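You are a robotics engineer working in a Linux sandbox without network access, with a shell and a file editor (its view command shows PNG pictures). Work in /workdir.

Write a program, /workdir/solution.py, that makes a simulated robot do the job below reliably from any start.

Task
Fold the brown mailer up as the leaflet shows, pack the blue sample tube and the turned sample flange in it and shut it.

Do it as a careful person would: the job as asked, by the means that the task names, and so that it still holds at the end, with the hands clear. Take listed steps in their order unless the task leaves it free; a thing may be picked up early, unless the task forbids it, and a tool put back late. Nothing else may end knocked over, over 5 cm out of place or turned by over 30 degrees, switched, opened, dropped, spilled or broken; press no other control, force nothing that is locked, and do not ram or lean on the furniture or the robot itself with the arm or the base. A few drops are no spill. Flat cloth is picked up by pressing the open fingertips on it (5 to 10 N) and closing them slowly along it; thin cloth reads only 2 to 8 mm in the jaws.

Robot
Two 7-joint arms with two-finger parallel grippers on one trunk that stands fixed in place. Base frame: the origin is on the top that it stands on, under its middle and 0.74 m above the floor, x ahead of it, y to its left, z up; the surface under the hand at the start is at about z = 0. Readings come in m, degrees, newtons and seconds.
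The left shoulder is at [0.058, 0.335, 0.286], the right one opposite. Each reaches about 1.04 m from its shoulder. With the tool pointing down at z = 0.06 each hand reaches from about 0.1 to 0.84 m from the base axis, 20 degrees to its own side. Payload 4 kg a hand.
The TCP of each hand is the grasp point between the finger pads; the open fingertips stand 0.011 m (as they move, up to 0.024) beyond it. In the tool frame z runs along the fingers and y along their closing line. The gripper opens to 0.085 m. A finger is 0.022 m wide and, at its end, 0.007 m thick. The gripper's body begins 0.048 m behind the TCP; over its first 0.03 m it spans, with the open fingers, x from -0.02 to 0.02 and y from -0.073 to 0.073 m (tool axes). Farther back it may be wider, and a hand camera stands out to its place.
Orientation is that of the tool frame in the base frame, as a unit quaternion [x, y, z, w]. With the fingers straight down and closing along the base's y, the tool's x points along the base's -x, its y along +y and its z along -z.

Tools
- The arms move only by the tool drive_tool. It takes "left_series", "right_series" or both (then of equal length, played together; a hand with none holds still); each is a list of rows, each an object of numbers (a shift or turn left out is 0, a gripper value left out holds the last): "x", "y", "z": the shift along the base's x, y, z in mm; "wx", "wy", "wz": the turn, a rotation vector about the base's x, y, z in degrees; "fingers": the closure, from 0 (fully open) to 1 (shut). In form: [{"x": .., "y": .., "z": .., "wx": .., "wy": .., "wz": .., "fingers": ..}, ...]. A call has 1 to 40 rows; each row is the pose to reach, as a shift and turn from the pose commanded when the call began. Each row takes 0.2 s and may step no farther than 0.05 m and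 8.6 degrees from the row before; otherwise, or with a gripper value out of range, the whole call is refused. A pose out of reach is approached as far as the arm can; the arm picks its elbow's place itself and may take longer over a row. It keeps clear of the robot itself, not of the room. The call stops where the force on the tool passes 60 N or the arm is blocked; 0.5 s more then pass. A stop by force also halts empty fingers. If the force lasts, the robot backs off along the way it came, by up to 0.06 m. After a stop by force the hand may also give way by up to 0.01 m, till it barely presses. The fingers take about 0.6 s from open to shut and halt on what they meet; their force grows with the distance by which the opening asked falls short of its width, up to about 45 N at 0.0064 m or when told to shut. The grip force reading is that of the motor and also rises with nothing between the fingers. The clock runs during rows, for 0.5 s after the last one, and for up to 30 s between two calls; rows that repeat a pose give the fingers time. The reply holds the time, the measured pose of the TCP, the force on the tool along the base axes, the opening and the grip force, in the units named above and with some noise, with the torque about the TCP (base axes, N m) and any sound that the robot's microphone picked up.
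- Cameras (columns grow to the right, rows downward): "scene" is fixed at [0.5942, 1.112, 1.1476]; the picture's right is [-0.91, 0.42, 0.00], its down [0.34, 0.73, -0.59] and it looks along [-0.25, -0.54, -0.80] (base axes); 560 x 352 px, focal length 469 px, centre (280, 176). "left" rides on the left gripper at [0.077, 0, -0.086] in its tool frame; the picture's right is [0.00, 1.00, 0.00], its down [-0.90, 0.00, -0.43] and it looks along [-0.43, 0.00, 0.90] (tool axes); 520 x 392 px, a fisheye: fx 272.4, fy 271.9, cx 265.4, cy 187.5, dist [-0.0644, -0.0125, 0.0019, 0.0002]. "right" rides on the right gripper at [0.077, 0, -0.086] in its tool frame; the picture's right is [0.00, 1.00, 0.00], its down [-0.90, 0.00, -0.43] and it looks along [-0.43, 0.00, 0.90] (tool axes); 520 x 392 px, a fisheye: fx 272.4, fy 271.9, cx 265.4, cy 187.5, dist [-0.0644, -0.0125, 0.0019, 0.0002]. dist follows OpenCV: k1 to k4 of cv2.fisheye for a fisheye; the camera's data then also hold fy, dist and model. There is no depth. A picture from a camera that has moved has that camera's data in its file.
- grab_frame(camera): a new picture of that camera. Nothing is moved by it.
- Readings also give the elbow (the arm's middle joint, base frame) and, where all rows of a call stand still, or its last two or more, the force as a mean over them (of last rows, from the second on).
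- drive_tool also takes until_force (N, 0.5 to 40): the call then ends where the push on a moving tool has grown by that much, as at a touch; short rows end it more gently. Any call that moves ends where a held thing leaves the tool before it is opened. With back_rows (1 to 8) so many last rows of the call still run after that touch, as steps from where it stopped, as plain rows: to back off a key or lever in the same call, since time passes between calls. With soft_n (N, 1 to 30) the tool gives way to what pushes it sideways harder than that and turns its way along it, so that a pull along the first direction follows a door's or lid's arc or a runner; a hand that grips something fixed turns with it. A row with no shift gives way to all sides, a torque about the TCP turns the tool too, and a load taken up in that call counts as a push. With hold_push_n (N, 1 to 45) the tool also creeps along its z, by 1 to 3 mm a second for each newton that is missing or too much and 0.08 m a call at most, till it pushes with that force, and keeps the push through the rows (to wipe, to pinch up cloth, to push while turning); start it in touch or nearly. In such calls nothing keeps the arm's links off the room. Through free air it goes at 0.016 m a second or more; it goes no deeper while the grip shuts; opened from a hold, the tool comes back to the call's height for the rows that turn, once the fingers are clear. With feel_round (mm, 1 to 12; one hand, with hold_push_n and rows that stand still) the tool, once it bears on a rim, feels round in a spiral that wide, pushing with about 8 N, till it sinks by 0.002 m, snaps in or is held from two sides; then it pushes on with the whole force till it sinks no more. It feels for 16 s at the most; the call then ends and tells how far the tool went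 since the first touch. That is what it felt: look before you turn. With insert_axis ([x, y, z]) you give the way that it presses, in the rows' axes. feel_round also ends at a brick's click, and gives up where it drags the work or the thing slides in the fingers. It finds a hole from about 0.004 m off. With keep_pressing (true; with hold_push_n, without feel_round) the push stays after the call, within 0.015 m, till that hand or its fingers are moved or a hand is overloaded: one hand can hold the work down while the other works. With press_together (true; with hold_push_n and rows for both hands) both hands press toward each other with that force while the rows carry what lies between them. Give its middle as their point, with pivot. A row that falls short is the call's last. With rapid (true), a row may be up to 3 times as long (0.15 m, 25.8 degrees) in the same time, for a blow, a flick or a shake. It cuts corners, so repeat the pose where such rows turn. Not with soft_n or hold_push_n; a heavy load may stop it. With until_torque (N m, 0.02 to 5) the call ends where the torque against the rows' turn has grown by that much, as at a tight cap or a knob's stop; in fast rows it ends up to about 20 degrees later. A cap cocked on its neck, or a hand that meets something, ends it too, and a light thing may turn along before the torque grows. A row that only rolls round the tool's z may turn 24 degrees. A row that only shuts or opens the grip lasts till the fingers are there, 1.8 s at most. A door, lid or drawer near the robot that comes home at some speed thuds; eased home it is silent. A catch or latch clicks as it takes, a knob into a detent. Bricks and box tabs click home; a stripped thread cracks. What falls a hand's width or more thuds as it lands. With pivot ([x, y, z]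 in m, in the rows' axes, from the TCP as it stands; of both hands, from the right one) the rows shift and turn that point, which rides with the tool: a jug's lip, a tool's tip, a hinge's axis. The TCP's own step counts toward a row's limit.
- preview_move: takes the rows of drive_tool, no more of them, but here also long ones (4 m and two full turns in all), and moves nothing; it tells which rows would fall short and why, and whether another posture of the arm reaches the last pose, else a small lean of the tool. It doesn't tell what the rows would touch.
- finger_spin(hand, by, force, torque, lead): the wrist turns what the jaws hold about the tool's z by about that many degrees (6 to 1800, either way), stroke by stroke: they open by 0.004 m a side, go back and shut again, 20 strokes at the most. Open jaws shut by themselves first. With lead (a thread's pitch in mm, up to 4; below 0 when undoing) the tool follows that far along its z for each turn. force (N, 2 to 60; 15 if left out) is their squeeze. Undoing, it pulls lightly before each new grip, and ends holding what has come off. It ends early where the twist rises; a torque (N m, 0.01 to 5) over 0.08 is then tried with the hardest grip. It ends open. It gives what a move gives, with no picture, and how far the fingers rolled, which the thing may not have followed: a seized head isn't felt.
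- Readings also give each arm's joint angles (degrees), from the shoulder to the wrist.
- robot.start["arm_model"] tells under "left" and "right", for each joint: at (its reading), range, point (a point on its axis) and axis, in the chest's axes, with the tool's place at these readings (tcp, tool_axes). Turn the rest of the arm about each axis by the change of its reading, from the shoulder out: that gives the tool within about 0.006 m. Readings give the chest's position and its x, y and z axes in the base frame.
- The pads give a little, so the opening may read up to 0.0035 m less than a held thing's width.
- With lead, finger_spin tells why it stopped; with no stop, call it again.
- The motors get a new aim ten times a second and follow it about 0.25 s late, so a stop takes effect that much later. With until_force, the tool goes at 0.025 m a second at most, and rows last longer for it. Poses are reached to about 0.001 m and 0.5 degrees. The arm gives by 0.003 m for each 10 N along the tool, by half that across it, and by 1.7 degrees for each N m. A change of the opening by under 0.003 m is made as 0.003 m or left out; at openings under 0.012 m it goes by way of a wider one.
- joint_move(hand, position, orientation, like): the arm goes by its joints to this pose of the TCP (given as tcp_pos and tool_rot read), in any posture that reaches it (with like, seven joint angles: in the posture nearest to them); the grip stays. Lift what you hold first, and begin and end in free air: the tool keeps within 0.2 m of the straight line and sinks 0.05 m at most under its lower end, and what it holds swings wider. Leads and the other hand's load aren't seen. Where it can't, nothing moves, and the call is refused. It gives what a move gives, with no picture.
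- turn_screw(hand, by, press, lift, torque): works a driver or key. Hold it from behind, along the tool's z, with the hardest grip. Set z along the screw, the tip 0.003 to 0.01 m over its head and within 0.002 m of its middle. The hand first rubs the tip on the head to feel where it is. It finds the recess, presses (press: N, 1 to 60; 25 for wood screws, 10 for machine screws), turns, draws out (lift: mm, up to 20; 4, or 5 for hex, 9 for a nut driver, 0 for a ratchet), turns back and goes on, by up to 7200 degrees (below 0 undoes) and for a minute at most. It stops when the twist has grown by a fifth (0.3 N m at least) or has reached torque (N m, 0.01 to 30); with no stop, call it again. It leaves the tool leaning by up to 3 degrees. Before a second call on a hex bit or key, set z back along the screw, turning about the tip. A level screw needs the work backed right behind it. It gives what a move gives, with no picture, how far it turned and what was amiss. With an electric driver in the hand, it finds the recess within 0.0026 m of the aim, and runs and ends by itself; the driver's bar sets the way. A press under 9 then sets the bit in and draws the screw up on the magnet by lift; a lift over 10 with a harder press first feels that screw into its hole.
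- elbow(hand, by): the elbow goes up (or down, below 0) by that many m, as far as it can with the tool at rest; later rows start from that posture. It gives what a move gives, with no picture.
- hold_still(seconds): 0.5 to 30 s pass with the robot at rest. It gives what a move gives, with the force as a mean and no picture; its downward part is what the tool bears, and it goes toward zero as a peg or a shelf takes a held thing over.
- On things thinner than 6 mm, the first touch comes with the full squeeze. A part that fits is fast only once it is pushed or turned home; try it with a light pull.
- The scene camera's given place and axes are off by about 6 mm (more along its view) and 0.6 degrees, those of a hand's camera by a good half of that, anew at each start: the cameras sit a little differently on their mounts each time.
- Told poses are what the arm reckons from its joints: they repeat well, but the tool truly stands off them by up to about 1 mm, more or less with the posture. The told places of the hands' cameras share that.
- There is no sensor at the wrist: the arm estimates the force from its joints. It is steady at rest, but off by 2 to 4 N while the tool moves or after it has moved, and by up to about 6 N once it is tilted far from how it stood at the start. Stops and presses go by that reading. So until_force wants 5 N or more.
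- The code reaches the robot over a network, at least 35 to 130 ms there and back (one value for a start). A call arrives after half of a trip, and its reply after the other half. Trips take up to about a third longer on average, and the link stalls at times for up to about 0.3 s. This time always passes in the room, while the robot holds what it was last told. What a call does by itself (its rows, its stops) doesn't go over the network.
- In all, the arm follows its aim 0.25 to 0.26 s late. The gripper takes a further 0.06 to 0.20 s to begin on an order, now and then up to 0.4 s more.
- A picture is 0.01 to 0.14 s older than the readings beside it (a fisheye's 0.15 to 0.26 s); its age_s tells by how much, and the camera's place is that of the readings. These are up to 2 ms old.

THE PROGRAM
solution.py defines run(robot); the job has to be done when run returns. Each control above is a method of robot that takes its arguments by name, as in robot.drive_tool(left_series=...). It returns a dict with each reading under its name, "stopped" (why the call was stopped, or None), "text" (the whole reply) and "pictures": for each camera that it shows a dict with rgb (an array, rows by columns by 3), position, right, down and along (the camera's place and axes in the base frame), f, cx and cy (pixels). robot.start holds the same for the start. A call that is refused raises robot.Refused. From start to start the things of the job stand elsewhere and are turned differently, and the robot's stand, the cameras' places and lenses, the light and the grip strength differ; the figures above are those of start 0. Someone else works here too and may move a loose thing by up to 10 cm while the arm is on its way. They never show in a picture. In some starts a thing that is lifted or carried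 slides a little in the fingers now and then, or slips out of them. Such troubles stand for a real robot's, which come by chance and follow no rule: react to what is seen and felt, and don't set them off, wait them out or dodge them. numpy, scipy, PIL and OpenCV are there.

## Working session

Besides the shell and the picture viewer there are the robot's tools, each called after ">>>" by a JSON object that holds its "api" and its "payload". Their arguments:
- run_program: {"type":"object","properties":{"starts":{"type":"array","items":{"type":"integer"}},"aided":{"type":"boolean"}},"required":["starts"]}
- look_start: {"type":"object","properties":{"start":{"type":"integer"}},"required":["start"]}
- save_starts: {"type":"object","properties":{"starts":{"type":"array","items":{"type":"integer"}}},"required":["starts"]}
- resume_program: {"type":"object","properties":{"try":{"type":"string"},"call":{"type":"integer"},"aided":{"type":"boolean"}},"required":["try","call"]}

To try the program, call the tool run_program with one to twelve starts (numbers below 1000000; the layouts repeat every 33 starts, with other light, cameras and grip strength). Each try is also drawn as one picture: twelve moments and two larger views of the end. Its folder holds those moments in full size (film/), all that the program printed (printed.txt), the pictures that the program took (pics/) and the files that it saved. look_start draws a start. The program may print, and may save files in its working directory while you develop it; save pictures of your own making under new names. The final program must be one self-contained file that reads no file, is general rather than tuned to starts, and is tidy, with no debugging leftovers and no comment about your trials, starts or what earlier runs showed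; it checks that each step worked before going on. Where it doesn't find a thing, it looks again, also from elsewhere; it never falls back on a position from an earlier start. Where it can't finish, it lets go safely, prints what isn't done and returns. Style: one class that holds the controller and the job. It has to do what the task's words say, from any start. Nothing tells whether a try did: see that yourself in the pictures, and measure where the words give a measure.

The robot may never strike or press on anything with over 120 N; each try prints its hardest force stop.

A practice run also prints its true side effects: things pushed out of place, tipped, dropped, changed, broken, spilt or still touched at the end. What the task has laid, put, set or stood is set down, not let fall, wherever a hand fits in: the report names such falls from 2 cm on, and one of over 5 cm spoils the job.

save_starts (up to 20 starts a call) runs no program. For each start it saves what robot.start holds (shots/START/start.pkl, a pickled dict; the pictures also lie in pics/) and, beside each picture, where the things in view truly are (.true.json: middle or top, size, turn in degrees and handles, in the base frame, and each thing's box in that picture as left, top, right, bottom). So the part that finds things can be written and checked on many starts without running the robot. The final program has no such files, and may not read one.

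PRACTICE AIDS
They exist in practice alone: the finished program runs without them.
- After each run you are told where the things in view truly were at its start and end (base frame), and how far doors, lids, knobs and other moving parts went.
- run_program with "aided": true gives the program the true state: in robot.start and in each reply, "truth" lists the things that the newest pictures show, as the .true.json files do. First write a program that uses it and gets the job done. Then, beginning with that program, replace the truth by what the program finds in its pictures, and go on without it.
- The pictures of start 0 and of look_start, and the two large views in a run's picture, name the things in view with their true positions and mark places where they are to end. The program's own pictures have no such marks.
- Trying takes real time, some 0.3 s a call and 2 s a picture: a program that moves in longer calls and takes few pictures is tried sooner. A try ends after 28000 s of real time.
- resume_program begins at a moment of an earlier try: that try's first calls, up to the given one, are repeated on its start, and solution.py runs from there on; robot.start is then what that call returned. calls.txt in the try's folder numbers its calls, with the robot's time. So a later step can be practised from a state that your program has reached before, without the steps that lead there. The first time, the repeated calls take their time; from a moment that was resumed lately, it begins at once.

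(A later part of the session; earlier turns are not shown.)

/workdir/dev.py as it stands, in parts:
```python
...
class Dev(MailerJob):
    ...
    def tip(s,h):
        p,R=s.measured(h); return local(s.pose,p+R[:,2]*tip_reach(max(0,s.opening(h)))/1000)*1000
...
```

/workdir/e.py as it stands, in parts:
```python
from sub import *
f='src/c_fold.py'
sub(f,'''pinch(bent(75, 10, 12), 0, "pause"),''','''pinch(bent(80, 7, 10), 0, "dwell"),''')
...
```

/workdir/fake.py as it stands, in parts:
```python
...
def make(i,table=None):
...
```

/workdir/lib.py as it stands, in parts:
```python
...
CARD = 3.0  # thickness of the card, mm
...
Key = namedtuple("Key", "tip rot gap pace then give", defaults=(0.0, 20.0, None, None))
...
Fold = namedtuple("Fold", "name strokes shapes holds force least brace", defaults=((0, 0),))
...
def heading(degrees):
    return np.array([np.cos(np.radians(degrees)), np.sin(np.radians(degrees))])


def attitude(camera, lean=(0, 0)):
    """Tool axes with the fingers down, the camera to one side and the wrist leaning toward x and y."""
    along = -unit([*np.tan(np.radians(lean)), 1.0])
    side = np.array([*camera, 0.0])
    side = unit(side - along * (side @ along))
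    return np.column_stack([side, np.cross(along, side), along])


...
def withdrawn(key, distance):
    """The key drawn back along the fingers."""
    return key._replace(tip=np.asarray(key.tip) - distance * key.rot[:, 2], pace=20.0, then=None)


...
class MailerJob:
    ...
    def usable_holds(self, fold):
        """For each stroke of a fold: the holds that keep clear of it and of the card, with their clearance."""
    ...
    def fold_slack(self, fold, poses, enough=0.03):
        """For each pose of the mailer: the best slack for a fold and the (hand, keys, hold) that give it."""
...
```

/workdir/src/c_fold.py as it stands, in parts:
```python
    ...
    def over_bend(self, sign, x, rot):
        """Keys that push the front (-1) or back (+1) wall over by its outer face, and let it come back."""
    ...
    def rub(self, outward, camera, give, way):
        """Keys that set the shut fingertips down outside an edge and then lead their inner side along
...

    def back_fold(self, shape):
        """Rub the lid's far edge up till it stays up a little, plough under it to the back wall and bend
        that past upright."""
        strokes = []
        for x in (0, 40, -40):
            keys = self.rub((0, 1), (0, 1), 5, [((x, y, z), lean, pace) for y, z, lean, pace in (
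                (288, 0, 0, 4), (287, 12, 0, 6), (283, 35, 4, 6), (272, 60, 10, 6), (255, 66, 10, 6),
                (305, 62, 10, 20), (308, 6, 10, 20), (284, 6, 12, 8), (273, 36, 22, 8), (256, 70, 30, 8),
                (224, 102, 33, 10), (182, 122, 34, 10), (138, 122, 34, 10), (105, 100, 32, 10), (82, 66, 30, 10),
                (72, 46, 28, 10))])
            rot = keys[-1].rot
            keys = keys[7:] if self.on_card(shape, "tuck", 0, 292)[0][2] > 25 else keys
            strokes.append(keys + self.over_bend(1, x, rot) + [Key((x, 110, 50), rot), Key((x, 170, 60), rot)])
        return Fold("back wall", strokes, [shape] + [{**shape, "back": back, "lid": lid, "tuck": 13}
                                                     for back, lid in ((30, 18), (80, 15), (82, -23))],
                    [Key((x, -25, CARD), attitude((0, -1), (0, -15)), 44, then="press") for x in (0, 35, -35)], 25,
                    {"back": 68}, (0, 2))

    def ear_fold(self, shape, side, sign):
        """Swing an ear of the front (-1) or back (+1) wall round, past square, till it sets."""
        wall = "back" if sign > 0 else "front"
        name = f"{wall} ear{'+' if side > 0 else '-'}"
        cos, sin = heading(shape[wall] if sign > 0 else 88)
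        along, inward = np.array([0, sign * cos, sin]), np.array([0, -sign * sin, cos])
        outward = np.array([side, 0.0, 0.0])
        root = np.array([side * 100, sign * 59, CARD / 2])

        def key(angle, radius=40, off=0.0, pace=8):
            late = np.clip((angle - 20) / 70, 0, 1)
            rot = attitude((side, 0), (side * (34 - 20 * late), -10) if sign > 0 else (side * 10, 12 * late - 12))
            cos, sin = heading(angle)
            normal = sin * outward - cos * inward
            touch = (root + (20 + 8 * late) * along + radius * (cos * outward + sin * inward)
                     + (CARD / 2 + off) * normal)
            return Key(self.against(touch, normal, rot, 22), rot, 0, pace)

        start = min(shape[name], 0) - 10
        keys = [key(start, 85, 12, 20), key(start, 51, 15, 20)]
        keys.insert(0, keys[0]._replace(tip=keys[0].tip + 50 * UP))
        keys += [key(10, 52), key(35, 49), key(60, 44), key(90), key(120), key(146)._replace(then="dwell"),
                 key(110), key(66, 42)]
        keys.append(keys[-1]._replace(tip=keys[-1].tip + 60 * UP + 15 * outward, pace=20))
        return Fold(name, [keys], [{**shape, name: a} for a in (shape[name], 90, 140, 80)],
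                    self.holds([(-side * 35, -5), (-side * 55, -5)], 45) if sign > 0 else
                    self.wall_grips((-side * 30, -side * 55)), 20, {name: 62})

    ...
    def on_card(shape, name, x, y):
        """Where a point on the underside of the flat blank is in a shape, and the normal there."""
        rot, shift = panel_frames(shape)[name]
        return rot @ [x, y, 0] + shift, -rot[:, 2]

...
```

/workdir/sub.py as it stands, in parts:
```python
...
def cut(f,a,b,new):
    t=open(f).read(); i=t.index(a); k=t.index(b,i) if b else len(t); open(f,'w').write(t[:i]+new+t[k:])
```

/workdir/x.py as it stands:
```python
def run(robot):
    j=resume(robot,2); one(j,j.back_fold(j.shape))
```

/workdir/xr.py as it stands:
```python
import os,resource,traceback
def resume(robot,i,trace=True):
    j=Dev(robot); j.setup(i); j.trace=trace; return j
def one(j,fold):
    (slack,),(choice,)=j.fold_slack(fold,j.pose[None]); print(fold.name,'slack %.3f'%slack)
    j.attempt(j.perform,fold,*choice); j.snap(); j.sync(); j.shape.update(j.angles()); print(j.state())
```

```bash
cd /workdir && export OMP_NUM_THREADS=1 && python - <<'E'
from sub import *
cut('src/c_fold.py','    def back_fold(','    def ear_fold(','''    def back_fold(self, shape):
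        """Rub the tuck flap up as a handle and pull lid and back wall up by it, taut, so that the wall's
        crease is the one that gives. Then bend the wall past upright from behind till it sets."""
        strokes, slope = [], shape["back"] + shape["lid"] + shape["tuck"]
        hinge = np.array([0, 59, CARD / 2])
        root = self.on_card(shape, "tuck", 0, 236.4)[0]
        start = np.degrees(np.arctan2(*(root - hinge)[:0:-1]))
        for camera in (1, -1):
            keys = self.rub((0, 1), (camera, 0), 5, [((0, y, z), lean, 5) for y, z, lean in (
                (287.5, 0, 0), (285, 12, 0), (279, 24, 2), (270, 35, 6), (258, 44, 10), (243, 47, 12), (272, 72, 20))])
            rot, taut = attitude((camera, 0), (0, min(28, 105 - slope))), attitude((camera, 0), (0, 28))
            grip = Key(root - 32 * rot[:, 2], rot, 30, 10, "grip")
            wide = grip._replace(tip=grip.tip + 14 * camera * -rot[:, 1], gap=70, then=None)
            keys = keys * (slope < 22) + [withdrawn(wide, 50), wide, grip]
            keys += [Key(hinge + (177.4 + pull) * np.r_[0, heading(angle)] - 32 * taut[:, 2], taut, 0, 10)
                     for angle, pull in ((10, 2), (20, 3), (30, 3), (45, 2), (60, 1), (75, 0), (92, -1)) if angle > min(start, 80)]
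            keys.append(keys[-1]._replace(gap=40, then="pause"))
            keys.append(withdrawn(keys[-1], 45))
            rot = attitude((0, 1), (0, 30))
            keys += [Key((0, y, z), rot, 0, pace) for y, z, pace in (
                (255, 215, 25), (270, 140, 25), (246, 55, 25), (210, 12, 20), (140, 20, 12), (100, 31, 10), (86, 40, 10))]
            strokes.append(keys + self.over_bend(1, 0, rot) + [Key((0, 110, 50), rot), Key((0, 170, 60), rot)])
        return Fold("back wall", strokes, [shape] + [{**shape, "back": back, "lid": lid, "tuck": tuck} for back, lid, tuck in (
            (0, 0, 60), (45, 0, 17), (92, 0, -30), (82, -23, 5))],
                    [Key((x, -25, CARD), attitude((0, -1), (0, -15)), 44) for x in (0, 35, -35)], 32,
                    {"back": 68}, (0, -2))

''')
E
python build.py dev.py xr.py x.py; cat t9.py; python - <<'E'
from fake import *
j=make(2); f=j.back_fold({**j.shape,'front':88})
for k in f.strokes[0][8:14]+f.strokes[1][9:12]: print(k.tip.round(),k.rot[:,2],k.gap,k.then)
print([[round(c,4) for _,c in l] for l in j.usable_holds(f)])
print(j.fold_slack(f,np.array([[0.387,-0.322,2.618]]))[0])
E
```

```text
from fake import *
i=int(sys.argv[1]); j=make(i); folds=[]
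for m in j.fold_makers(): folds.append(m(folds[-1].shapes[-1] if folds else {}))
j.chart(folds); P=j.plan(0,ITEM_COST); ims=[]
def draw(val,lab):
    im=cv2.resize(val[::-1,::-1],None,fx=8,fy=8,interpolation=0); im=cv2.applyColorMap(np.clip(im,0,255).astype(np.uint8),cv2.COLORMAP_JET)
    Q=lambda p:tuple((np.array([22.5,12.5])*8-local(j.table,np.array([p[0],p[1],0]))[1::-1]/0.03*8).astype(int).tolist())
    for p in (*j.shoulder.values(),(0,0)): cv2.circle(im,Q(p),15,(255,255,255))
    cv2.polylines(im,[np.array([Q(p) for p in placed(j.leaflet,box_rim(.21,.0965,0,.02))])],True,(255,255,255))
    for p in placed(j.pose,card_points({},20,False)): cv2.circle(im,Q(p),1,(200,200,200))
    return im
for f,s,p in zip(folds,j.stages,P):
    print(f.name,'cells>3mm',(s.slack>0.003).sum(),'>15',(s.slack>0.015).sum(),'>25',(s.slack>0.025).sum(),'free',(s.free>0.008).sum(),'here finite',np.isfinite(p.here).sum(),'min %.0f'%p.here.min(),'moved finite',np.isfinite(p.moved).sum())
    n=(s.slack.reshape(GRID)>0.008).sum(-1); ims.append(draw(np.where(n>0,60+n*10,0).astype(float),f.name))
mont(ims,4,'v/m.png',1,[f.name for f in folds]); print(P[0].moved[j.cell(j.pose)],j.card_slack(j.pose[None],[{}]))
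[  0. 280.  69.] [-0.    -0.342 -0.94 ] 0 None
[  0. 287.  66.] [-0.    -0.469 -0.883] 70 None
[  0. 264.  22.] [-0.    -0.469 -0.883] 70 None
[  0. 251.  28.] [-0.    -0.469 -0.883] 30 grip
[  0. 251.  61.] [-0.    -0.469 -0.883] 0 None
[  0. 244.  91.] [-0.    -0.469 -0.883] 0 None
[  0. 287.  66.] [-0.    -0.469 -0.883] 70 None
[  0. 264.  22.] [-0.    -0.469 -0.883] 70 None
[  0. 251.  28.] [-0.    -0.469 -0.883] 30 grip
[[np.float64(0.0224), np.float64(0.0222), np.float64(0.0222)], [np.float64(0.0224), np.float64(0.0222), np.float64(0.0222)]]
[0.]
```

```bash
cd /workdir; ls; wc -l src/*.py dev.py xr.py x.py
```

```text
base.py
build.py
cam.py
dev.py
dev_off.py
draw.py
e.py
fake.py
job.py
kin.py
lay.py
lib.py
mont.py
off.py
p1.py
p2.py
p3.py
p4.py
p5.py
p6.py
p7.py
p8.py
pics
prof
rec.py
runs
shots
sim.py
solution.py
src
start0
sub.py
t0.py
t1.py
t10.py
t11.py
t12.py
t13.py
t14.py
t15.py
t16.py
t17.py
t2.py
t3.py
t4.py
t5.py
t6.py
t7.py
t8.py
t9.py
tables.json
tbl.py
v
x.py
xr.py
   306 src/a_head.py
   363 src/b_arm.py
   248 src/c_fold.py
   109 src/d_do.py
   368 src/e_plan.py
   158 src/f_items.py
   158 src/g_see.py
    69 src/h_find.py
    88 src/i_fit.py
    48 src/j_job.py
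   112 dev.py
     6 xr.py
     2 x.py
  2035 total
```

```bash
cd /workdir; cat src/a_head.py src/b_arm.py
```

```text
"""Fold a roll-end mailer from its flat blank, pack a tube and a flange in it and shut it.

World lengths are in metres. Everything about the mailer is in millimetres in its own frame:
the origin is on the table under the middle of its floor, x runs along the front wall and
y points to the lid. Angles are in degrees unless they are joint angles.
"""
import re
from collections import namedtuple
from functools import cache, partial

import cv2
import numpy as np
from scipy import ndimage, optimize, sparse
from scipy.sparse.csgraph import dijkstra
from scipy.spatial import cKDTree
from scipy.spatial.transform import Rotation

HANDS = ("left", "right")
OTHER = {"left": "right", "right": "left"}
UP = np.array([0.0, 0.0, 1.0])
GAZE = np.array([0.0, -0.26, 0.966])  # middle of what the fingers leave free of a picture, in the camera's axes
OPEN = 85.0  # widest gap of the fingers, mm
CARD = 3.0  # thickness of the card, mm
ITEM_SIZES = {"tube": (0.045, 0.013), "flange": (0.0, 0.027)}  # half length of the core, and radius round it
ITEM_WIDTHS = {"tube": 19.0, "flange": 52.0}  # mm
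SPARE = 22.0  # how much wider than a thing the fingers open to take it, mm
GRID, GRID_STEP = (25, 45, 36), 0.03  # mailer poses that the planner weighs: depth, length, turn
TABLE_CELLS = np.moveaxis(np.mgrid[-50:51, -80:81, 0:1][..., 0], 0, -1) / 100  # a map of the table, in its frame
REGRIP = 25.0  # cost of one more grip or push, in seconds
ITEM_COST = 50.0  # cost of putting a thing aside
FOLDED = {"front": 90, "back": 90, "lid": 90, "tuck": 90, **{
    name + mark: 90 for name in ("front ear", "back ear", "outer", "top", "inner", "wing") for mark in "+-"}}
LOCKED = {side: {"front": 88, "back": 88, **{name + mark: 90 for name in ("front ear", "back ear", "outer", "top", "inner")}}
          for side, mark in ((1, "+"), (-1, "-"))}

# A fingertip pose in the mailer's frame. pace is in mm per row, then is what follows on arrival.
Key = namedtuple("Key", "tip rot gap pace then give", defaults=(0.0, 20.0, None, None))
# One two-handed fold: alternative lists of keys for the working hand, the mailer's shapes on the
# way, where the other hand may hold it and how hard, and the least angles that creases must keep.
Fold = namedtuple("Fold", "name strokes shapes holds force least brace", defaults=((0, 0),))
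# Over the grid of poses: a fold's slack and the slack for moving the mailer before it; the
# footprints of the fold and of the mailer before it.
Stage = namedtuple("Stage", "slack free busy covered")
# A move of the flat blank: a hand, its key and the direction in which it pushes an edge (None if it
# rubs on top); the poses of the blank on the way, and those with which the key goes.
Push = namedtuple("Push", "hand key inward way track")
Policy = namedtuple("Policy", "here moved onward")


class Failed(Exception):
    """A step did not work."""


def mirrored(points):
    return [(-x, y) for x, y in reversed(points)]


def blank_panels():
    """name: (parent, point on the crease, crease axis, outline on the flat blank)."""
    notch = [(10 * np.cos(a), -121.5 + 10 * np.sin(a)) for a in np.linspace(np.pi, 0, 5)]
    tuck = [(86.5, 236.4), (86.5, 271), (85, 278), (81.5, 284.5), (74.5, 290), (65, 292.5)]
    panels = {
        "floor": (None, (0, 0), (1, 0), [(-103.2, -59), (103.2, -59), (103.2, 59), (-103.2, 59)]),
        "front": ("floor", (0, -59), (-1, 0),
                  [(-100, -59), (-100, -121.5)] + notch + [(100, -121.5), (100, -59)]),
        "back": ("floor", (0, 59), (1, 0), [(-100, 59), (100, 59), (100, 122), (-100, 122)]),
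        "lid": ("back", (0, 122), (1, 0), [(-92, 122), (92, 122), (92, 236.4), (-92, 236.4)]),
        "tuck": ("lid", (0, 236.4), (1, 0), tuck + mirrored(tuck)),
    }
    ear = [(100, 61.7), (150.5, 61.7), (154.5, 65.5), (154.5, 103), (129.5, 117.3), (100, 119)]
    tab = [(233, 19), (235, 20), (235, 41), (233, 42), (233, 53), (173.1, 55.2)]
    inner = [(x, -y) for x, y in reversed(tab)] + tab
    wing = [(92, 124), (100, 125.5), (109.5, 129.7), (118, 136), (128.5, 147), (137, 158), (145.3, 172),
            (145.3, 210.5), (92, 229.5)]
    for side, mark in ((1, "+"), (-1, "-")):
        for name, parent, crease, outline in (
                ("front ear", "front", 100, [(x, -y) for x, y in reversed(ear)]),
                ("back ear", "back", 100, ear),
                ("outer", "floor", 103.2, [(103.2, -59), (166.3, -59), (166.3, 59), (103.2, 59)]),
                ("top", "outer" + mark, 166.3, [(166.3, -55.2), (173.1, -55.2), (173.1, 55.2), (166.3, 55.2)]),
                ("inner", "top" + mark, 173.1, inner),
                ("wing", "lid", 92, wing)):
            panels[name + mark] = (parent, (side * crease, 0), (0, -side),
                                   outline if side > 0 else mirrored(outline))
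    return {name: (parent, np.array([*point, CARD / 2]), np.array([*axis, 0.0]), np.array(outline, float))
            for name, (parent, point, axis, outline) in panels.items()}


PANELS = blank_panels()


def unit(vector):
    vector = np.asarray(vector, float)
    return vector / np.linalg.norm(vector, axis=-1, keepdims=True)


def turn(axis, degrees):
    return Rotation.from_rotvec(np.asarray(axis, float) * np.radians(degrees)).as_matrix()


def spin(angle, first=0, second=1):
    """Rotation matrices that turn one coordinate axis toward another by angles in radians."""
    angle = np.asarray(angle, float)
    rot = np.zeros(angle.shape + (3, 3)) + np.eye(3)
    rot[..., first, first] = rot[..., second, second] = np.cos(angle)
    rot[..., second, first] = np.sin(angle)
    rot[..., first, second] = -np.sin(angle)
    return rot


def wrap(angle):
    return (angle + np.pi) % (2 * np.pi) - np.pi


def heading(degrees):
    return np.array([np.cos(np.radians(degrees)), np.sin(np.radians(degrees))])


def attitude(camera, lean=(0, 0)):
    """Tool axes with the fingers down, the camera to one side and the wrist leaning toward x and y."""
    along = -unit([*np.tan(np.radians(lean)), 1.0])
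    side = np.array([*camera, 0.0])
    side = unit(side - along * (side @ along))
    return np.column_stack([side, np.cross(along, side), along])


def tip_reach(gap):
    """How far the fingertips stand beyond the TCP at a gap, both in mm."""
    return np.sqrt(57.5 ** 2 - (np.asarray(gap) / 2 - 5.7) ** 2) - 33.0


def panel_frames(shape):
    """Rotation and shift that take each panel from the flat blank to a shape (crease angles by name)."""
    frames = {None: (np.eye(3), np.zeros(3))}
    for name, (parent, point, axis, _) in PANELS.items():
        rot, shift = frames[parent]
        bend = turn(axis, shape.get(name, 0.0))
        frames[name] = (rot @ bend, shift + rot @ (point - bend @ point))
    return frames


def rim_points(outline, spacing):
    """Evenly spaced points round an outline, and its outward normals there."""
    points, normals = [], []
    for start, end in zip(outline, np.roll(outline, -1, axis=0)):
        count = max(1, round(np.linalg.norm(end - start) / spacing))
        points.append(start + np.outer((np.arange(count) + 0.5) / count, end - start))
        normals.append(np.tile(unit([end[1] - start[1], start[0] - end[0]]), (count, 1)))
    return np.vstack(points), np.vstack(normals)


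RIMS = {name: np.array([np.pad(rim_points(panel[3], 5)[0], ((0, 0), (0, 1)), constant_values=height) for height in (0, CARD)])
        for name, panel in PANELS.items()}  # points round each panel on its two faces
RIM_ENDS = np.cumsum([rim.shape[1] for rim in RIMS.values()])
RIM_NEXT, RIM_LAST = (np.concatenate([np.roll(part, shift) for part in np.split(np.arange(RIM_ENDS[-1]), RIM_ENDS[:-1])])
                      for shift in (-1, 1))
RIM_NORMALS = np.vstack([rim_points(panel[3], 5)[1] for panel in PANELS.values()])
RIM_SMOOTH = (RIM_NORMALS[RIM_NEXT] * RIM_NORMALS[RIM_LAST]).sum(-1) > 0.8


@cache
def panel_points(name, spacing, filled):
    """Points on the rim of a panel of the flat blank and, if filled, all over it."""
    outline = PANELS[name][3]
    flat = np.vstack([outline, rim_points(outline, spacing)[0]])
    if filled:
        low, high = outline.min(0), outline.max(0)
        grid = np.mgrid[low[0]:high[0]:spacing, low[1]:high[1]:spacing].reshape(2, -1).T
        contour = outline.astype(np.float32)
        flat = np.vstack([flat] + [p for p in grid if cv2.pointPolygonTest(contour, tuple(p), False) > 0])
    return np.column_stack([flat, np.full(len(flat), CARD / 2)])


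def card_points(shape, spacing, filled=True):
    """Points on the mailer in a shape, in its own frame, in metres."""
    frames = panel_frames(shape)
    cloud = np.vstack([panel_points(name, spacing, filled) @ frames[name][0].T + frames[name][1] for name in PANELS])
    return cloud[np.unique(np.round(cloud / (0.6 * spacing)), axis=0, return_index=True)[1]] / 1000


def hand_balls(gap):
    """Spheres that cover a hand: centres in the tool frame and radii, in metres."""
    tip = float(tip_reach(gap))
    balls = [(0, side * y, z, r) for side in (1, -1) for y, z, r in (
        (gap / 2 + 4, tip - 10, 11), (gap / 2 + 7, tip - 29, 14), (gap / 2 + 14, tip - 49, 19),
        (42 + gap / 8, -62, 21))]
    balls += [(0, 0, -80, 36), (0, 0, -115, 42), (0, 0, -160, 44), (0, 0, -210, 45), (0, 0, -260, 46),
              (0, 0, -309, 56), (76, 0, -102, 27), (52, 24, -176, 28), (52, -24, -176, 28)]
    balls = np.array(balls) / 1000
    return balls[:, :3], balls[:, 3]


def placed(pose, points):
    """Points of a thing's own frame in the world, for one pose (x, y, yaw) or many."""
    pose = np.asarray(pose, float)
    return points @ np.swapaxes(spin(pose[..., 2]), -1, -2) + (pose * [1, 1, 0])[..., None, :]


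def local(pose, points):
    """World points in the frame of a thing at a pose (x, y, yaw)."""
    return (points - np.array([pose[0], pose[1], 0.0])) @ spin(pose[2])


def tool_pose(pose, key):
    """TCP position and tool axes in the world for a key, with the mailer at one pose or many."""
    tcp = (np.asarray(key.tip, float) - key.rot[:, 2] * tip_reach(key.gap)) / 1000
    return placed(pose, tcp[None])[..., 0, :], spin(np.asarray(pose)[..., 2]) @ key.rot


def ball_gap(first, first_radii, second, second_radii):
    """Least distance between two sets of spheres."""
    square = ((first ** 2).sum(-1)[..., :, None] + (second ** 2).sum(-1)[..., None, :]
              - 2 * first @ np.swapaxes(second, -1, -2))
    return (np.sqrt(np.maximum(square, 0)) - first_radii[:, None] - second_radii).min((-1, -2))


def duration(turns):
    """Roughly the seconds that an arm needs for turns of its six joints."""
    return (np.abs(turns) * [2.2, 2.2, 2.2, 1.7, 1.7, 1.7]).max(-1)


def composed(pose, step):
    """Poses after steps that are given in the frames of those poses."""
    cos, sin = np.cos(pose[..., 2]), np.sin(pose[..., 2])
    return pose + np.stack([cos * step[..., 0] - sin * step[..., 1], sin * step[..., 0] + cos * step[..., 1],
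                            step[..., 2] + 0 * cos], axis=-1)


def between(first, second, spacing=0.012):
    """Poses of the mailer on the straight way from one pose to another."""
    step = np.r_[second[:2] - first[:2], wrap(second[2] - first[2])]
    return first + np.outer(np.linspace(0, 1, 2 + int(np.linalg.norm(step * [1, 1, 0.25]) / spacing)), step)


def key_balls(key):
    """The spheres of a hand at a key, in the mailer's frame."""
    position, rot = tool_pose(np.zeros(3), key)
    centres, radii = hand_balls(key.gap)
    return position + centres @ rot.T, radii


def raised(key, height):
    """The key lifted so that the lowest corner of the fingertips is at a height over it."""
    return key._replace(tip=np.asarray(key.tip) + (height + 11 * abs(key.rot[2, 0])) * UP)


def withdrawn(key, distance):
    """The key drawn back along the fingers."""
    return key._replace(tip=np.asarray(key.tip) - distance * key.rot[:, 2], pace=20.0, then=None)


def told_place(picture):
    """Position and axes (right, down, along) of a picture's camera."""
    return np.array(picture["position"], float), np.column_stack([picture[axis] for axis in ("right", "down", "along")])


def project(picture, points):
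    """Pixel positions of world points in a picture."""
    x, y, z = np.moveaxis((points - picture["position"]) @ picture["axes"], -1, 0)
    radius = np.hypot(x, y) + 1e-9
    angle = np.minimum(np.arctan2(radius, z), 1.4)
    if picture.get("model") == "fisheye":
        spread = angle * np.polyval([*picture["dist"][::-1], 1], angle ** 2)
    else:
        spread = np.tan(angle)
    return np.stack([picture["cx"] + picture["f"] * spread * x / radius,
                     picture["cy"] + picture.get("fy", picture["f"]) * spread * y / radius], axis=-1)


def rays(picture, stride):
    """Directions, in the camera's axes, of the middles of square blocks of pixels."""
    rows, columns = np.indices(np.array(picture["rgb"].shape[:2]) // stride) * stride + (stride - 1) / 2
    x, y = (columns - picture["cx"]) / picture["f"], (rows - picture["cy"]) / picture.get("fy", picture["f"])
    if picture.get("model") != "fisheye":
        return unit(np.dstack([x, y, np.ones_like(x)]))
    spread, angles = np.hypot(x, y) + 1e-9, np.linspace(0, 1.45, 60)
    angle = np.interp(spread, angles * np.polyval([*picture["dist"][::-1], 1], angles ** 2), angles)
    return np.dstack([np.sin(angle) * x / spread, np.sin(angle) * y / spread, np.cos(angle)])


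def hidden(origin, directions, centres, radii):
    """Which rays from an origin meet any of some spheres that do not hold the origin."""
    offsets = centres - origin[..., None, :]
    square = (offsets ** 2).sum(-1) - radii ** 2
    return (directions @ np.swapaxes(offsets, -1, -2) > np.sqrt(np.where(square > 0, square, np.inf))[..., None, :]).any(-1)


def sampled(image, pixels):
    """Values of an image between its pixels, zero outside it."""
    return ndimage.map_coordinates(image, np.moveaxis(pixels[..., ::-1], -1, 0), order=1)


def lattice(spans, steps):
    """All combinations of evenly spaced numbers, each from minus to plus its span."""
    axes = [np.arange(-int(span / step), int(span / step) + 1) * step for span, step in zip(spans, steps)]
    return np.stack(np.meshgrid(*axes, indexing="ij"), axis=-1).reshape(-1, len(axes))


def box_rim(half_x, half_y, height, spacing):
    """Points round a level rectangle."""
    flat = rim_points(np.array([(-1, -1), (1, -1), (1, 1), (-1, 1)]) * [half_x, half_y], spacing)[0]
    return np.column_stack([flat, np.full(len(flat), height)])


def circle(radius, height, count=24):
    return np.array([(*(radius * heading(angle)), height) for angle in np.arange(count) * 360 / count])
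class MailerJob:
    """The controller of the two arms and the job that they do."""

    def __init__(self, robot):
        self.robot = robot
        self.reading = robot.start
        self.random = np.random.default_rng(0)
        self.aim = {hand: self.measured(hand) for hand in HANDS}
        self.gap = {hand: OPEN for hand in HANDS}
< truncated lines 316-405 >
...int)]
        return np.minimum.reduce([distance, 0.39 - x, np.maximum(0.33 - x, height - 0.1),
                                  np.hypot(small, np.maximum(height - 0.075, 0)) - 0.01])

    @staticmethod
    def post_distance(points, x, y, height):
        return np.sqrt((points[..., 0] - x) ** 2 + (points[..., 1] - y) ** 2
                       + np.maximum(points[..., 2] - height, 0) ** 2)

    def trunk_distance(self, points):
        """Distance of points from the camera mast and the columns of the arms."""
        distance = np.minimum(self.post_distance(points, -0.015, 0, 1.0) - 0.04,
                              self.post_distance(points, 0.015, 0, 0.08) - 0.07)
        for x, y, z in self.shoulder.values():
            distance = np.minimum(distance, self.post_distance(points, x, y, z) - 0.06)
        return distance

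    def item_distance(self, points, items=None):
        """Distance of points from the things to pack."""
        distance = np.ones(points.shape[:-1])
        for name, pose in (self.items if items is None else items).items():
            half, radius = ITEM_SIZES[name]
            x, y, z = np.moveaxis(local(pose, points), -1, 0)
            distance = np.minimum(distance, np.sqrt(np.maximum(np.abs(x) - half, 0) ** 2 + y ** 2
                                                    + np.maximum(z - 0.01, 0) ** 2) - radius)
        return distance

    def table_margin(self, points):
        """How far points lie inside the table's edges."""
        return ([0.4, 0.7] - np.abs(local(self.table, points)[..., :2])).min(-1)

    def arm_clearance(self, balls, radii):
        """Clearance of an arm's spheres from the room and the trunk."""
        return np.minimum((self.room_distance(balls) - radii).min(-1),
                          (self.trunk_distance(balls[..., :-3, :]) - radii[:-3]).min(-1))

    def reach(self, hand, position, rot, gap):
        """Joint angles, slack and spheres of an arm at tool poses."""
        angles, slack = self.joints(hand, position, rot)
        balls, radii = self.arm_balls(hand, position, rot, self.forward(hand, angles)[2], gap)
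        return angles, np.minimum(slack, self.arm_clearance(balls, radii) - 0.01), balls, radii

    # ---- Motion

    def call(self, control, **arguments):
        try:
            self.reading = getattr(self.robot, control)(**arguments)
        except self.robot.Refused as refusal:
            raise Failed(f"the robot refused a move ({refusal})") from refusal
        self.sounds += [line for line in self.reading["text"].splitlines() if "click" in line.lower()]
        return self.reading

    def drive(self, ways, **options):
        """Lead hands through lists of (position, axes, gap, metres per row); False if stopped short."""
        rows = {hand: [] for hand in ways}
        last = {hand: (*self.aim[hand], self.gap[hand]) for hand in ways}
        for goals in zip(*ways.values()):
            turns = [Rotation.from_matrix(goal[1] @ last[hand][1].T).as_rotvec()
                     for hand, goal in zip(ways, goals)]
            count = max(max(np.linalg.norm(goal[0] - last[hand][0]) / goal[3], np.linalg.norm(rotvec) / 0.145,
                            abs(goal[2] - last[hand][2]) / (2000 * goal[3]))
                        for hand, goal, rotvec in zip(ways, goals, turns))
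            count = max(1, int(np.ceil(count - 1e-6)))
            for hand, (position, rot, gap, _), rotvec in zip(ways, goals, turns):
                start, start_rot, start_gap = last[hand]
                for share in np.arange(1, count + 1) / count:
                    rows[hand].append((start + (position - start) * share,
                                       Rotation.from_rotvec(rotvec * share).as_matrix() @ start_rot,
                                       start_gap + (gap - start_gap) * share))
                last[hand] = (position, rot, gap)
        while any(rows.values()):
            size = min(self.chunk_size(hand, rows[hand]) for hand in rows)
            stop = self.call("drive_tool", **options, **{
                hand + "_series": [self.row(hand, *goal) for goal in rows[hand][:size]] for hand in rows})["stopped"]
            if stop:
                rows = {hand: rows.get(hand, [(*self.aim[hand], self.gap[hand])] * max(map(len, rows.values())))
                        for hand in {*rows, self.holder} - {None}}
                self.aim = {hand: self.measured(hand) for hand in HANDS}
                if "left the tool" not in stop or self.load is not None:
                    return False
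                size = min(int(re.search(r"\d+", stop).group()), len(rows[next(iter(ways))]) - 1)
                self.gap.update({hand: rows[hand][size][2] for hand in rows})
                return self.drive({hand: [(*goal, 0.049) for goal in rows[hand][size:]] for hand in rows}, **options)
            for hand in rows:
                self.aim[hand], self.gap[hand] = rows[hand][:size][-1][:2], rows[hand][:size][-1][2]
            rows = {hand: rows[hand][size:] for hand in rows}
        return True

    def chunk_size(self, hand, rows):
        """How many rows fit in one call; their turn from its start must stay short of a half turn."""
        for index, (_, rot, _) in enumerate(rows[:40]):
            if np.trace(rot @ self.aim[hand][1].T) < -0.9:
                return index
        return 40

    def row(self, hand, position, rot, gap):
        shift = (position - self.aim[hand][0]) * 1000
        rotvec = Rotation.from_matrix(rot @ self.aim[hand][1].T).as_rotvec(degrees=True)
        values = [*shift, *rotvec, np.clip(1 - gap / OPEN, 0, 1)]
        return dict(zip(("x", "y", "z", "wx", "wy", "wz", "fingers"), map(float, values)))

    def opening(self, hand):
        return self.reading[hand + "_opening"] * 1000

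    def force(self, hand):
        return np.array(self.reading[hand + "_wrist_force"], float)

    def move(self, hand, position=None, rot=None, gap=None, pace=0.04, **options):
        goal = (self.aim[hand][0] if position is None else position, self.aim[hand][1] if rot is None else rot,
                self.gap[hand] if gap is None else gap, pace)
        return self.drive({hand: [goal]}, **options)

    def settle(self, hand):
        """In free air: take up any difference between where the hand is and where it was sent."""
        position, rot = self.aim[hand]
        for _ in range(3):
            found, found_rot = self.measured(hand)
            if np.linalg.norm(found - position) < 0.002 and np.trace(found_rot @ rot.T) > 2.9995:
                return
            self.aim[hand] = (found, found_rot)
            self.move(hand, position, rot)
        self.aim[hand] = self.measured(hand)
        raise Failed(f"the {hand} hand does not get where it is sent")

    def straighten(self, hand):
        """In free air: bring an elbow that has swung sideways back over the line from shoulder to wrist."""
        angles = self.joints(hand, *self.aim[hand])[0]
        if np.linalg.norm(self.forward(hand, angles)[2] - self.reading[hand + "_elbow"]) > 0.04:
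            self.call("elbow", hand=hand, by=0.3)
        if abs(self.reading[hand + "_joint angles"][2]) > 50 and self.aim[hand][0][2] > 0.2:
            pan, lift, bend, twist, flex, roll = np.degrees(angles)
            side = 1 if hand == "left" else -1
            self.call("joint_move", hand=hand, position=list(map(float, self.aim[hand][0])),
                      orientation=list(map(float, Rotation.from_matrix(self.aim[hand][1]).as_quat())),
                      like=list(map(float, (-side * pan, lift, 0, bend, side * twist, flex, side * roll))))

    def free_space(self, hand, gap):
        """A function that gives the clearance of an arm at joint angles from everything around it.

        Till the table has been surveyed, the hand stays above the height of what may stand on it.
        """
        card = cKDTree(placed(self.pose, card_points(self.shape, 12))) if self.pose is not None else None
        other = self.present_balls(OTHER[hand])

        def clearance(angles):
            position, rot, elbow = self.forward(hand, angles)
            balls, radii = self.arm_balls(hand, position, rot, elbow, gap)
            if self.load is not None and self.load[0] == hand:
                balls = np.concatenate([position[:, None] + self.load[1] @ np.swapaxes(rot, -1, -2), balls], axis=1)
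                radii = np.r_[self.load[2], radii]
            near = np.minimum(self.item_distance(balls), balls[..., 2])
            if card is None:
                near[:, :9] -= 0.28
            else:
                near = np.minimum(near, card.query(balls, distance_upper_bound=0.15)[0])
            return np.minimum.reduce([(near - radii).min(-1), self.arm_clearance(balls, radii) - 0.005,
                                      ball_gap(balls, radii, *other) - 0.015,
                                      self.joint_slack(hand, angles) + 0.02])
        return clearance

    def route(self, hand, goal, clearance):
        """A list of joint angles that leads to a goal with room to spare, or None."""
        start = self.posture(hand)
        ends = np.array([start, goal])
        allowed = np.minimum(clearance(ends) - 0.002, 0.02)
        weight = np.array([0.6, 0.6, 0.5, 0.3, 0.35, 0.1])

        def passable(first, second):
            count = 2 + int(np.abs((second - first) * weight).sum() / 0.012)
            angles = np.linspace(first, second, count)
            away = np.abs((angles[:, None] - ends) * weight).sum(-1)
            return (clearance(angles) >= np.minimum((allowed + 0.1 * away).min(-1), 0.02)).all()

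        def lifted(angles, height):
            position, rot, _ = self.forward(hand, angles)
            return angles + wrap(self.joints(hand, position + height * UP, rot)[0] - angles)

        paths = [np.array([start, lifted(start, a), lifted(goal, b), goal])
                 for a in (0, 0.05, 0.12, 0.2, 0.3) for b in (0, 0.05, 0.12, 0.2, 0.3)]
        for path in sorted(paths, key=lambda path: duration(np.diff(path, axis=0)).sum()):
            if all(passable(a, b) for a, b in zip(path, path[1:])):
                return path
        trees = [([start], [0]), ([goal], [0])]
        for attempt in range(900):
            aim = start + (goal - start) * self.random.uniform() + self.random.normal(size=6) * [.7, .4, .4, .5, .5, .7]
            tips = {}
            for side in (attempt % 2, 1 - attempt % 2):
                nodes, parents = trees[side]
                distance = np.abs((np.array(nodes) - aim) * weight).sum(-1)
                parent = distance.argmin()
                if not tips:
                    aim = nodes[parent] + (aim - nodes[parent]) * min(1, 0.15 / distance[parent])
                if not passable(nodes[parent], aim):
                    break
                nodes.append(aim)
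                parents.append(parent)
                tips[side] = [len(nodes) - 1]
                while tips[side][-1]:
                    tips[side].append(parents[tips[side][-1]])
            if len(tips) == 2:
                nodes = [trees[0][0][i] for i in tips[0][::-1]] + [trees[1][0][i] for i in tips[1][1:]]
                path = [0]
                while path[-1] < len(nodes) - 1:
                    path.append(next(i for i in range(len(nodes) - 1, path[-1], -1)
                                     if i == path[-1] + 1 or passable(nodes[path[-1]], nodes[i])))
                return np.array(nodes)[path]
        return None

    def travel(self, hand, position, rot, gap=None, insist=True):
        """Bring a hand through free air to a pose, moving the other one aside if it is free and in the way."""
        gap = self.gap[hand] if gap is None else gap
        goal = self.joints(hand, position, rot)[0]
        path = self.route(hand, goal, self.free_space(hand, max(gap, self.gap[hand])))
        if path is None and insist and self.holder is None:
            self.park(OTHER[hand], self.reach(hand, position, rot, gap)[2:], wide=True)
            path = self.route(hand, goal, self.free_space(hand, max(gap, self.gap[hand])))
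        if path is None:
            raise Failed(f"no free way for the {hand} hand")
        way, last = [], self.aim[hand]
        angles = np.vstack([np.linspace(a, b, 2 + int(np.abs(b - a).max() / 0.01))[1:]
                            for a, b in zip(path, path[1:])])
        poses = list(zip(*self.forward(hand, angles)[:2]))
        for this, following in zip(poses, poses[1:]):
            if np.linalg.norm(following[0] - last[0]) > 0.045 or np.trace(following[1] @ last[1].T) < 2.98:
                way.append((*this, gap, 0.049))
                last = this
        way.append((position, rot, gap, 0.049))
        for part in np.array_split(np.arange(len(way)), 1 + len(way) // 22):
            if not self.drive({hand: way[part[0]:part[-1] + 1]}):
                raise Failed(f"the {hand} hand met something on its way")
            self.straighten(hand)
        self.settle(hand)

    def travel_to_best(self, hand, positions, rots, costs, gap=None):
        """Bring a hand to the cheapest of some poses to which there is a free way."""
        gap = self.gap[hand] if gap is None else gap
        clearance = self.free_space(hand, max(gap, self.gap[hand]))
        for index in np.argsort(costs)[:4]:
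            if np.isfinite(costs[index]) and self.route(
                    hand, self.joints(hand, positions[index], rots[index])[0], clearance) is not None:
                self.travel(hand, positions[index], rots[index], gap, insist=False)
                return True
        return False

    def travel_costs(self, hand, positions, rots):
        """Seconds to each of some poses; endless where a pose is out of reach or cramped."""
        angles, slack = self.joints(hand, positions, rots)
        good = np.flatnonzero(slack > 0.02)
        good = good[self.free_space(hand, OPEN)(angles[good]) > 0.03]
        costs = np.full(len(angles), np.inf)
        costs[good] = duration(angles[good] - self.posture(hand))
        return costs

    def park(self, hand, avoid, wide=False):
        """Take a hand up and out of the way of some spheres; if wide, far over to its own side."""
        pan, radius, height, roll = (lattice((2.4, 0.06, 0.06, 2), (0.2, 0.06, 0.06, 0.5)) + [0, 0.34, 0.33, 0]).T
        positions = self.shoulder[hand] * [1, 1, 0] + radius[:, None] * spin(pan)[..., 0] + height[:, None] * UP
        rots = spin(pan - roll) @ attitude((1, 0))
        balls, radii = self.reach(hand, positions, rots, self.gap[hand])[2:]
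        distance, nearest = cKDTree(avoid[0]).query(balls)
        room = (distance - radii - avoid[1][nearest]).min(-1)
        costs = (self.travel_costs(hand, positions, rots) + 60 * np.maximum(0.12 - room, 0)
                 + (8 if wide else 1) * np.abs(pan - (1 if hand == "left" else -1)))
        if not self.travel_to_best(hand, positions, rots, costs):
            raise Failed(f"the {hand} hand cannot get out of the way")
```

```bash
cd /workdir; sed -n 1,105p src/b_arm.py
```

```text
class MailerJob:
    """The controller of the two arms and the job that they do."""

    def __init__(self, robot):
        self.robot = robot
        self.reading = robot.start
        self.random = np.random.default_rng(0)
        self.aim = {hand: self.measured(hand) for hand in HANDS}
        self.gap = {hand: OPEN for hand in HANDS}
        self.shoulder, self.links, self.eye = {}, {}, {}
        for hand in HANDS:
            model = robot.start["arm_model"][hand]
            points = np.array(model["point"] + [model["tcp"]]) + robot.start["chest position"]
            self.shoulder[hand] = np.array([points[0, 0], points[0, 1], points[1, 2]])
            self.links[hand] = np.linalg.norm(np.diff(points[1::2], axis=0), axis=1)
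            (position, rot), (place, axes) = self.aim[hand], told_place(robot.start["pictures"][hand])
            self.eye[hand] = ((place - position) @ rot, rot.T @ axes)  # the hand's camera in the tool frame
        self.table = None  # pose of the table top
        self.leaflet = None  # pose of the leaflet's stand
        self.clutter = np.ones(TABLE_CELLS.shape[:2])  # over the table: distance from things that are not of the job
        self.items = {}  # poses of the things to pack that still lie on the table
        self.pose = None  # pose of the mailer
        self.shape = dict.fromkeys(FOLDED, 0.0)  # its crease angles
        self.holder = None  # the hand that holds the mailer
        self.load = None  # the hand that carries a thing, and the thing's spheres in its tool frame
        self.sounds = []
        self.hold_lists = {}
        self.casts = {}  # each camera's tint of the grey mat
        self.mounts = {camera: np.zeros(6) for camera in (*HANDS, "scene")}  # how each sits off its told place

    # ---- Arm model: the elbow stays above the line from shoulder to wrist.

    def measured(self, hand):
        return (np.array(self.reading[hand + "_tcp_pos"], float),
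                Rotation.from_quat(self.reading[hand + "_tool_rot"]).as_matrix())

    def joints(self, hand, position, rot):
        """Six joint angles that reach tool poses, and the slack left to reach and joint limits."""
        upper, fore, tool = self.links[hand]
        wrist = position - tool * rot[..., 2] - self.shoulder[hand]
        distance = np.linalg.norm(wrist, axis=-1)
        pan = np.arctan2(wrist[..., 1], wrist[..., 0])
        bend = np.arccos(np.clip((distance ** 2 - upper ** 2 - fore ** 2) / (2 * upper * fore), -1, 1))
        lift = (np.arccos(wrist[..., 2] / distance)
                - np.arctan2(fore * np.sin(bend), upper + fore * np.cos(bend)))
        rest = np.swapaxes(spin(pan) @ spin(lift + bend, 2, 0), -1, -2) @ (rot * [-1, -1, 1])
        angles = np.stack([pan, lift, bend, np.arctan2(rest[..., 1, 2], rest[..., 0, 2]),
                           np.arccos(np.clip(rest[..., 2, 2], -1, 1)),
                           np.arctan2(rest[..., 2, 1], -rest[..., 2, 0])], axis=-1)
        return angles, np.minimum(self.joint_slack(hand, angles), np.minimum(distance - 0.25, 0.722 - distance))

    def posture(self, hand):
        """The joint angles at which an arm stands."""
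        angles = self.joints(hand, *self.aim[hand])[0]
        roll = np.radians(self.reading[hand + "_joint angles"][6]) * (1 if hand == "left" else -1)
        return np.r_[angles[:5], roll + wrap(angles[5] - roll)]

    def joint_slack(self, hand, angles):
        """Distance from the joints' limits; the wrist also keeps in front of the mast and off the shoulder's axis."""
        least, most = (-100, 150) if hand == "left" else (-150, 100)
        low, high = np.radians([[least, -40, 10, -140, 14, -170], [most, 100, 146, 140, 113, 170]])
        radius = np.sin(np.cumsum(angles[..., 1:3], axis=-1)) @ self.links[hand][:2]
        return np.minimum((np.minimum(angles - low, high - angles) * [0.3, 0.3, 1.0, 0.3, 0.3, 0.2]).min(-1),
                          radius - 0.2)

    def forward(self, hand, angles):
        """TCP position, tool axes and elbow for six joint angles."""
        upper, fore, tool = self.links[hand]
        pan, lift, bend, twist, flex, roll = np.moveaxis(angles, -1, 0)
        elbow = self.shoulder[hand] + upper * (spin(pan) @ spin(lift, 2, 0))[..., 2]
        forearm = spin(pan) @ spin(lift + bend, 2, 0)
        rot = forearm @ spin(twist) @ spin(flex, 2, 0) @ spin(roll) * [-1, -1, 1]
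        return elbow + fore * forearm[..., 2] + tool * rot[..., 2], rot, elbow

    def arm_balls(self, hand, position, rot, elbow, gap):
        """Spheres that cover the hand, the forearm and the upper arm."""
        centres, radii = hand_balls(gap)
        wrist = position - self.links[hand][2] * rot[..., 2]
        limbs = [wrist + (elbow - wrist) * share for share in (0.25, 0.5, 0.75, 1.0)]
        limbs += [elbow + (self.shoulder[hand] - elbow) * share for share in (0.2, 0.4, 0.6)]
        return (np.concatenate([position[..., None, :] + centres @ np.swapaxes(rot, -1, -2),
                                np.stack(limbs, axis=-2)], axis=-2),
                np.r_[radii, 0.05, 0.05, 0.055, 0.07, 0.055, 0.055, 0.055])

    def present_balls(self, hand):
        return self.arm_balls(hand, *self.measured(hand), np.array(self.reading[hand + "_elbow"]), self.gap[hand])

    # ---- Room model

    def room_distance(self, points):
        """Distance of points from the leaflet, the window and rail behind the table, and small things."""
        along, depth, height = np.moveaxis(local(self.leaflet, points), -1, 0)
        profile = np.maximum(np.maximum(0.453 * height - 0.891 * (depth + 0.0965), height - 0.265),
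                             0.976 * (depth - 0.0965) + 0.216 * height)
        beyond = np.abs(along) - 0.21
        distance = (np.hypot(np.maximum(profile, 0), np.maximum(beyond, 0))
                    + np.minimum(np.maximum(profile, beyond), 0))
        x, y, _ = np.moveaxis(local(self.table, points), -1, 0)
        small = self.clutter[np.clip(x * 100 + 50.5, 0, 100).astype(int), np.clip(y * 100 + 80.5, 0, 160).astype(int)]
        return np.minimum.reduce([distance, 0.39 - x, np.maximum(0.33 - x, height - 0.1),
                                  np.hypot(small, np.maximum(height - 0.075, 0)) - 0.01])

    @staticmethod
    def post_distance(points, x, y, height):
        return np.sqrt((points[..., 0] - x) ** 2 + (points[..., 1] - y) ** 2
```

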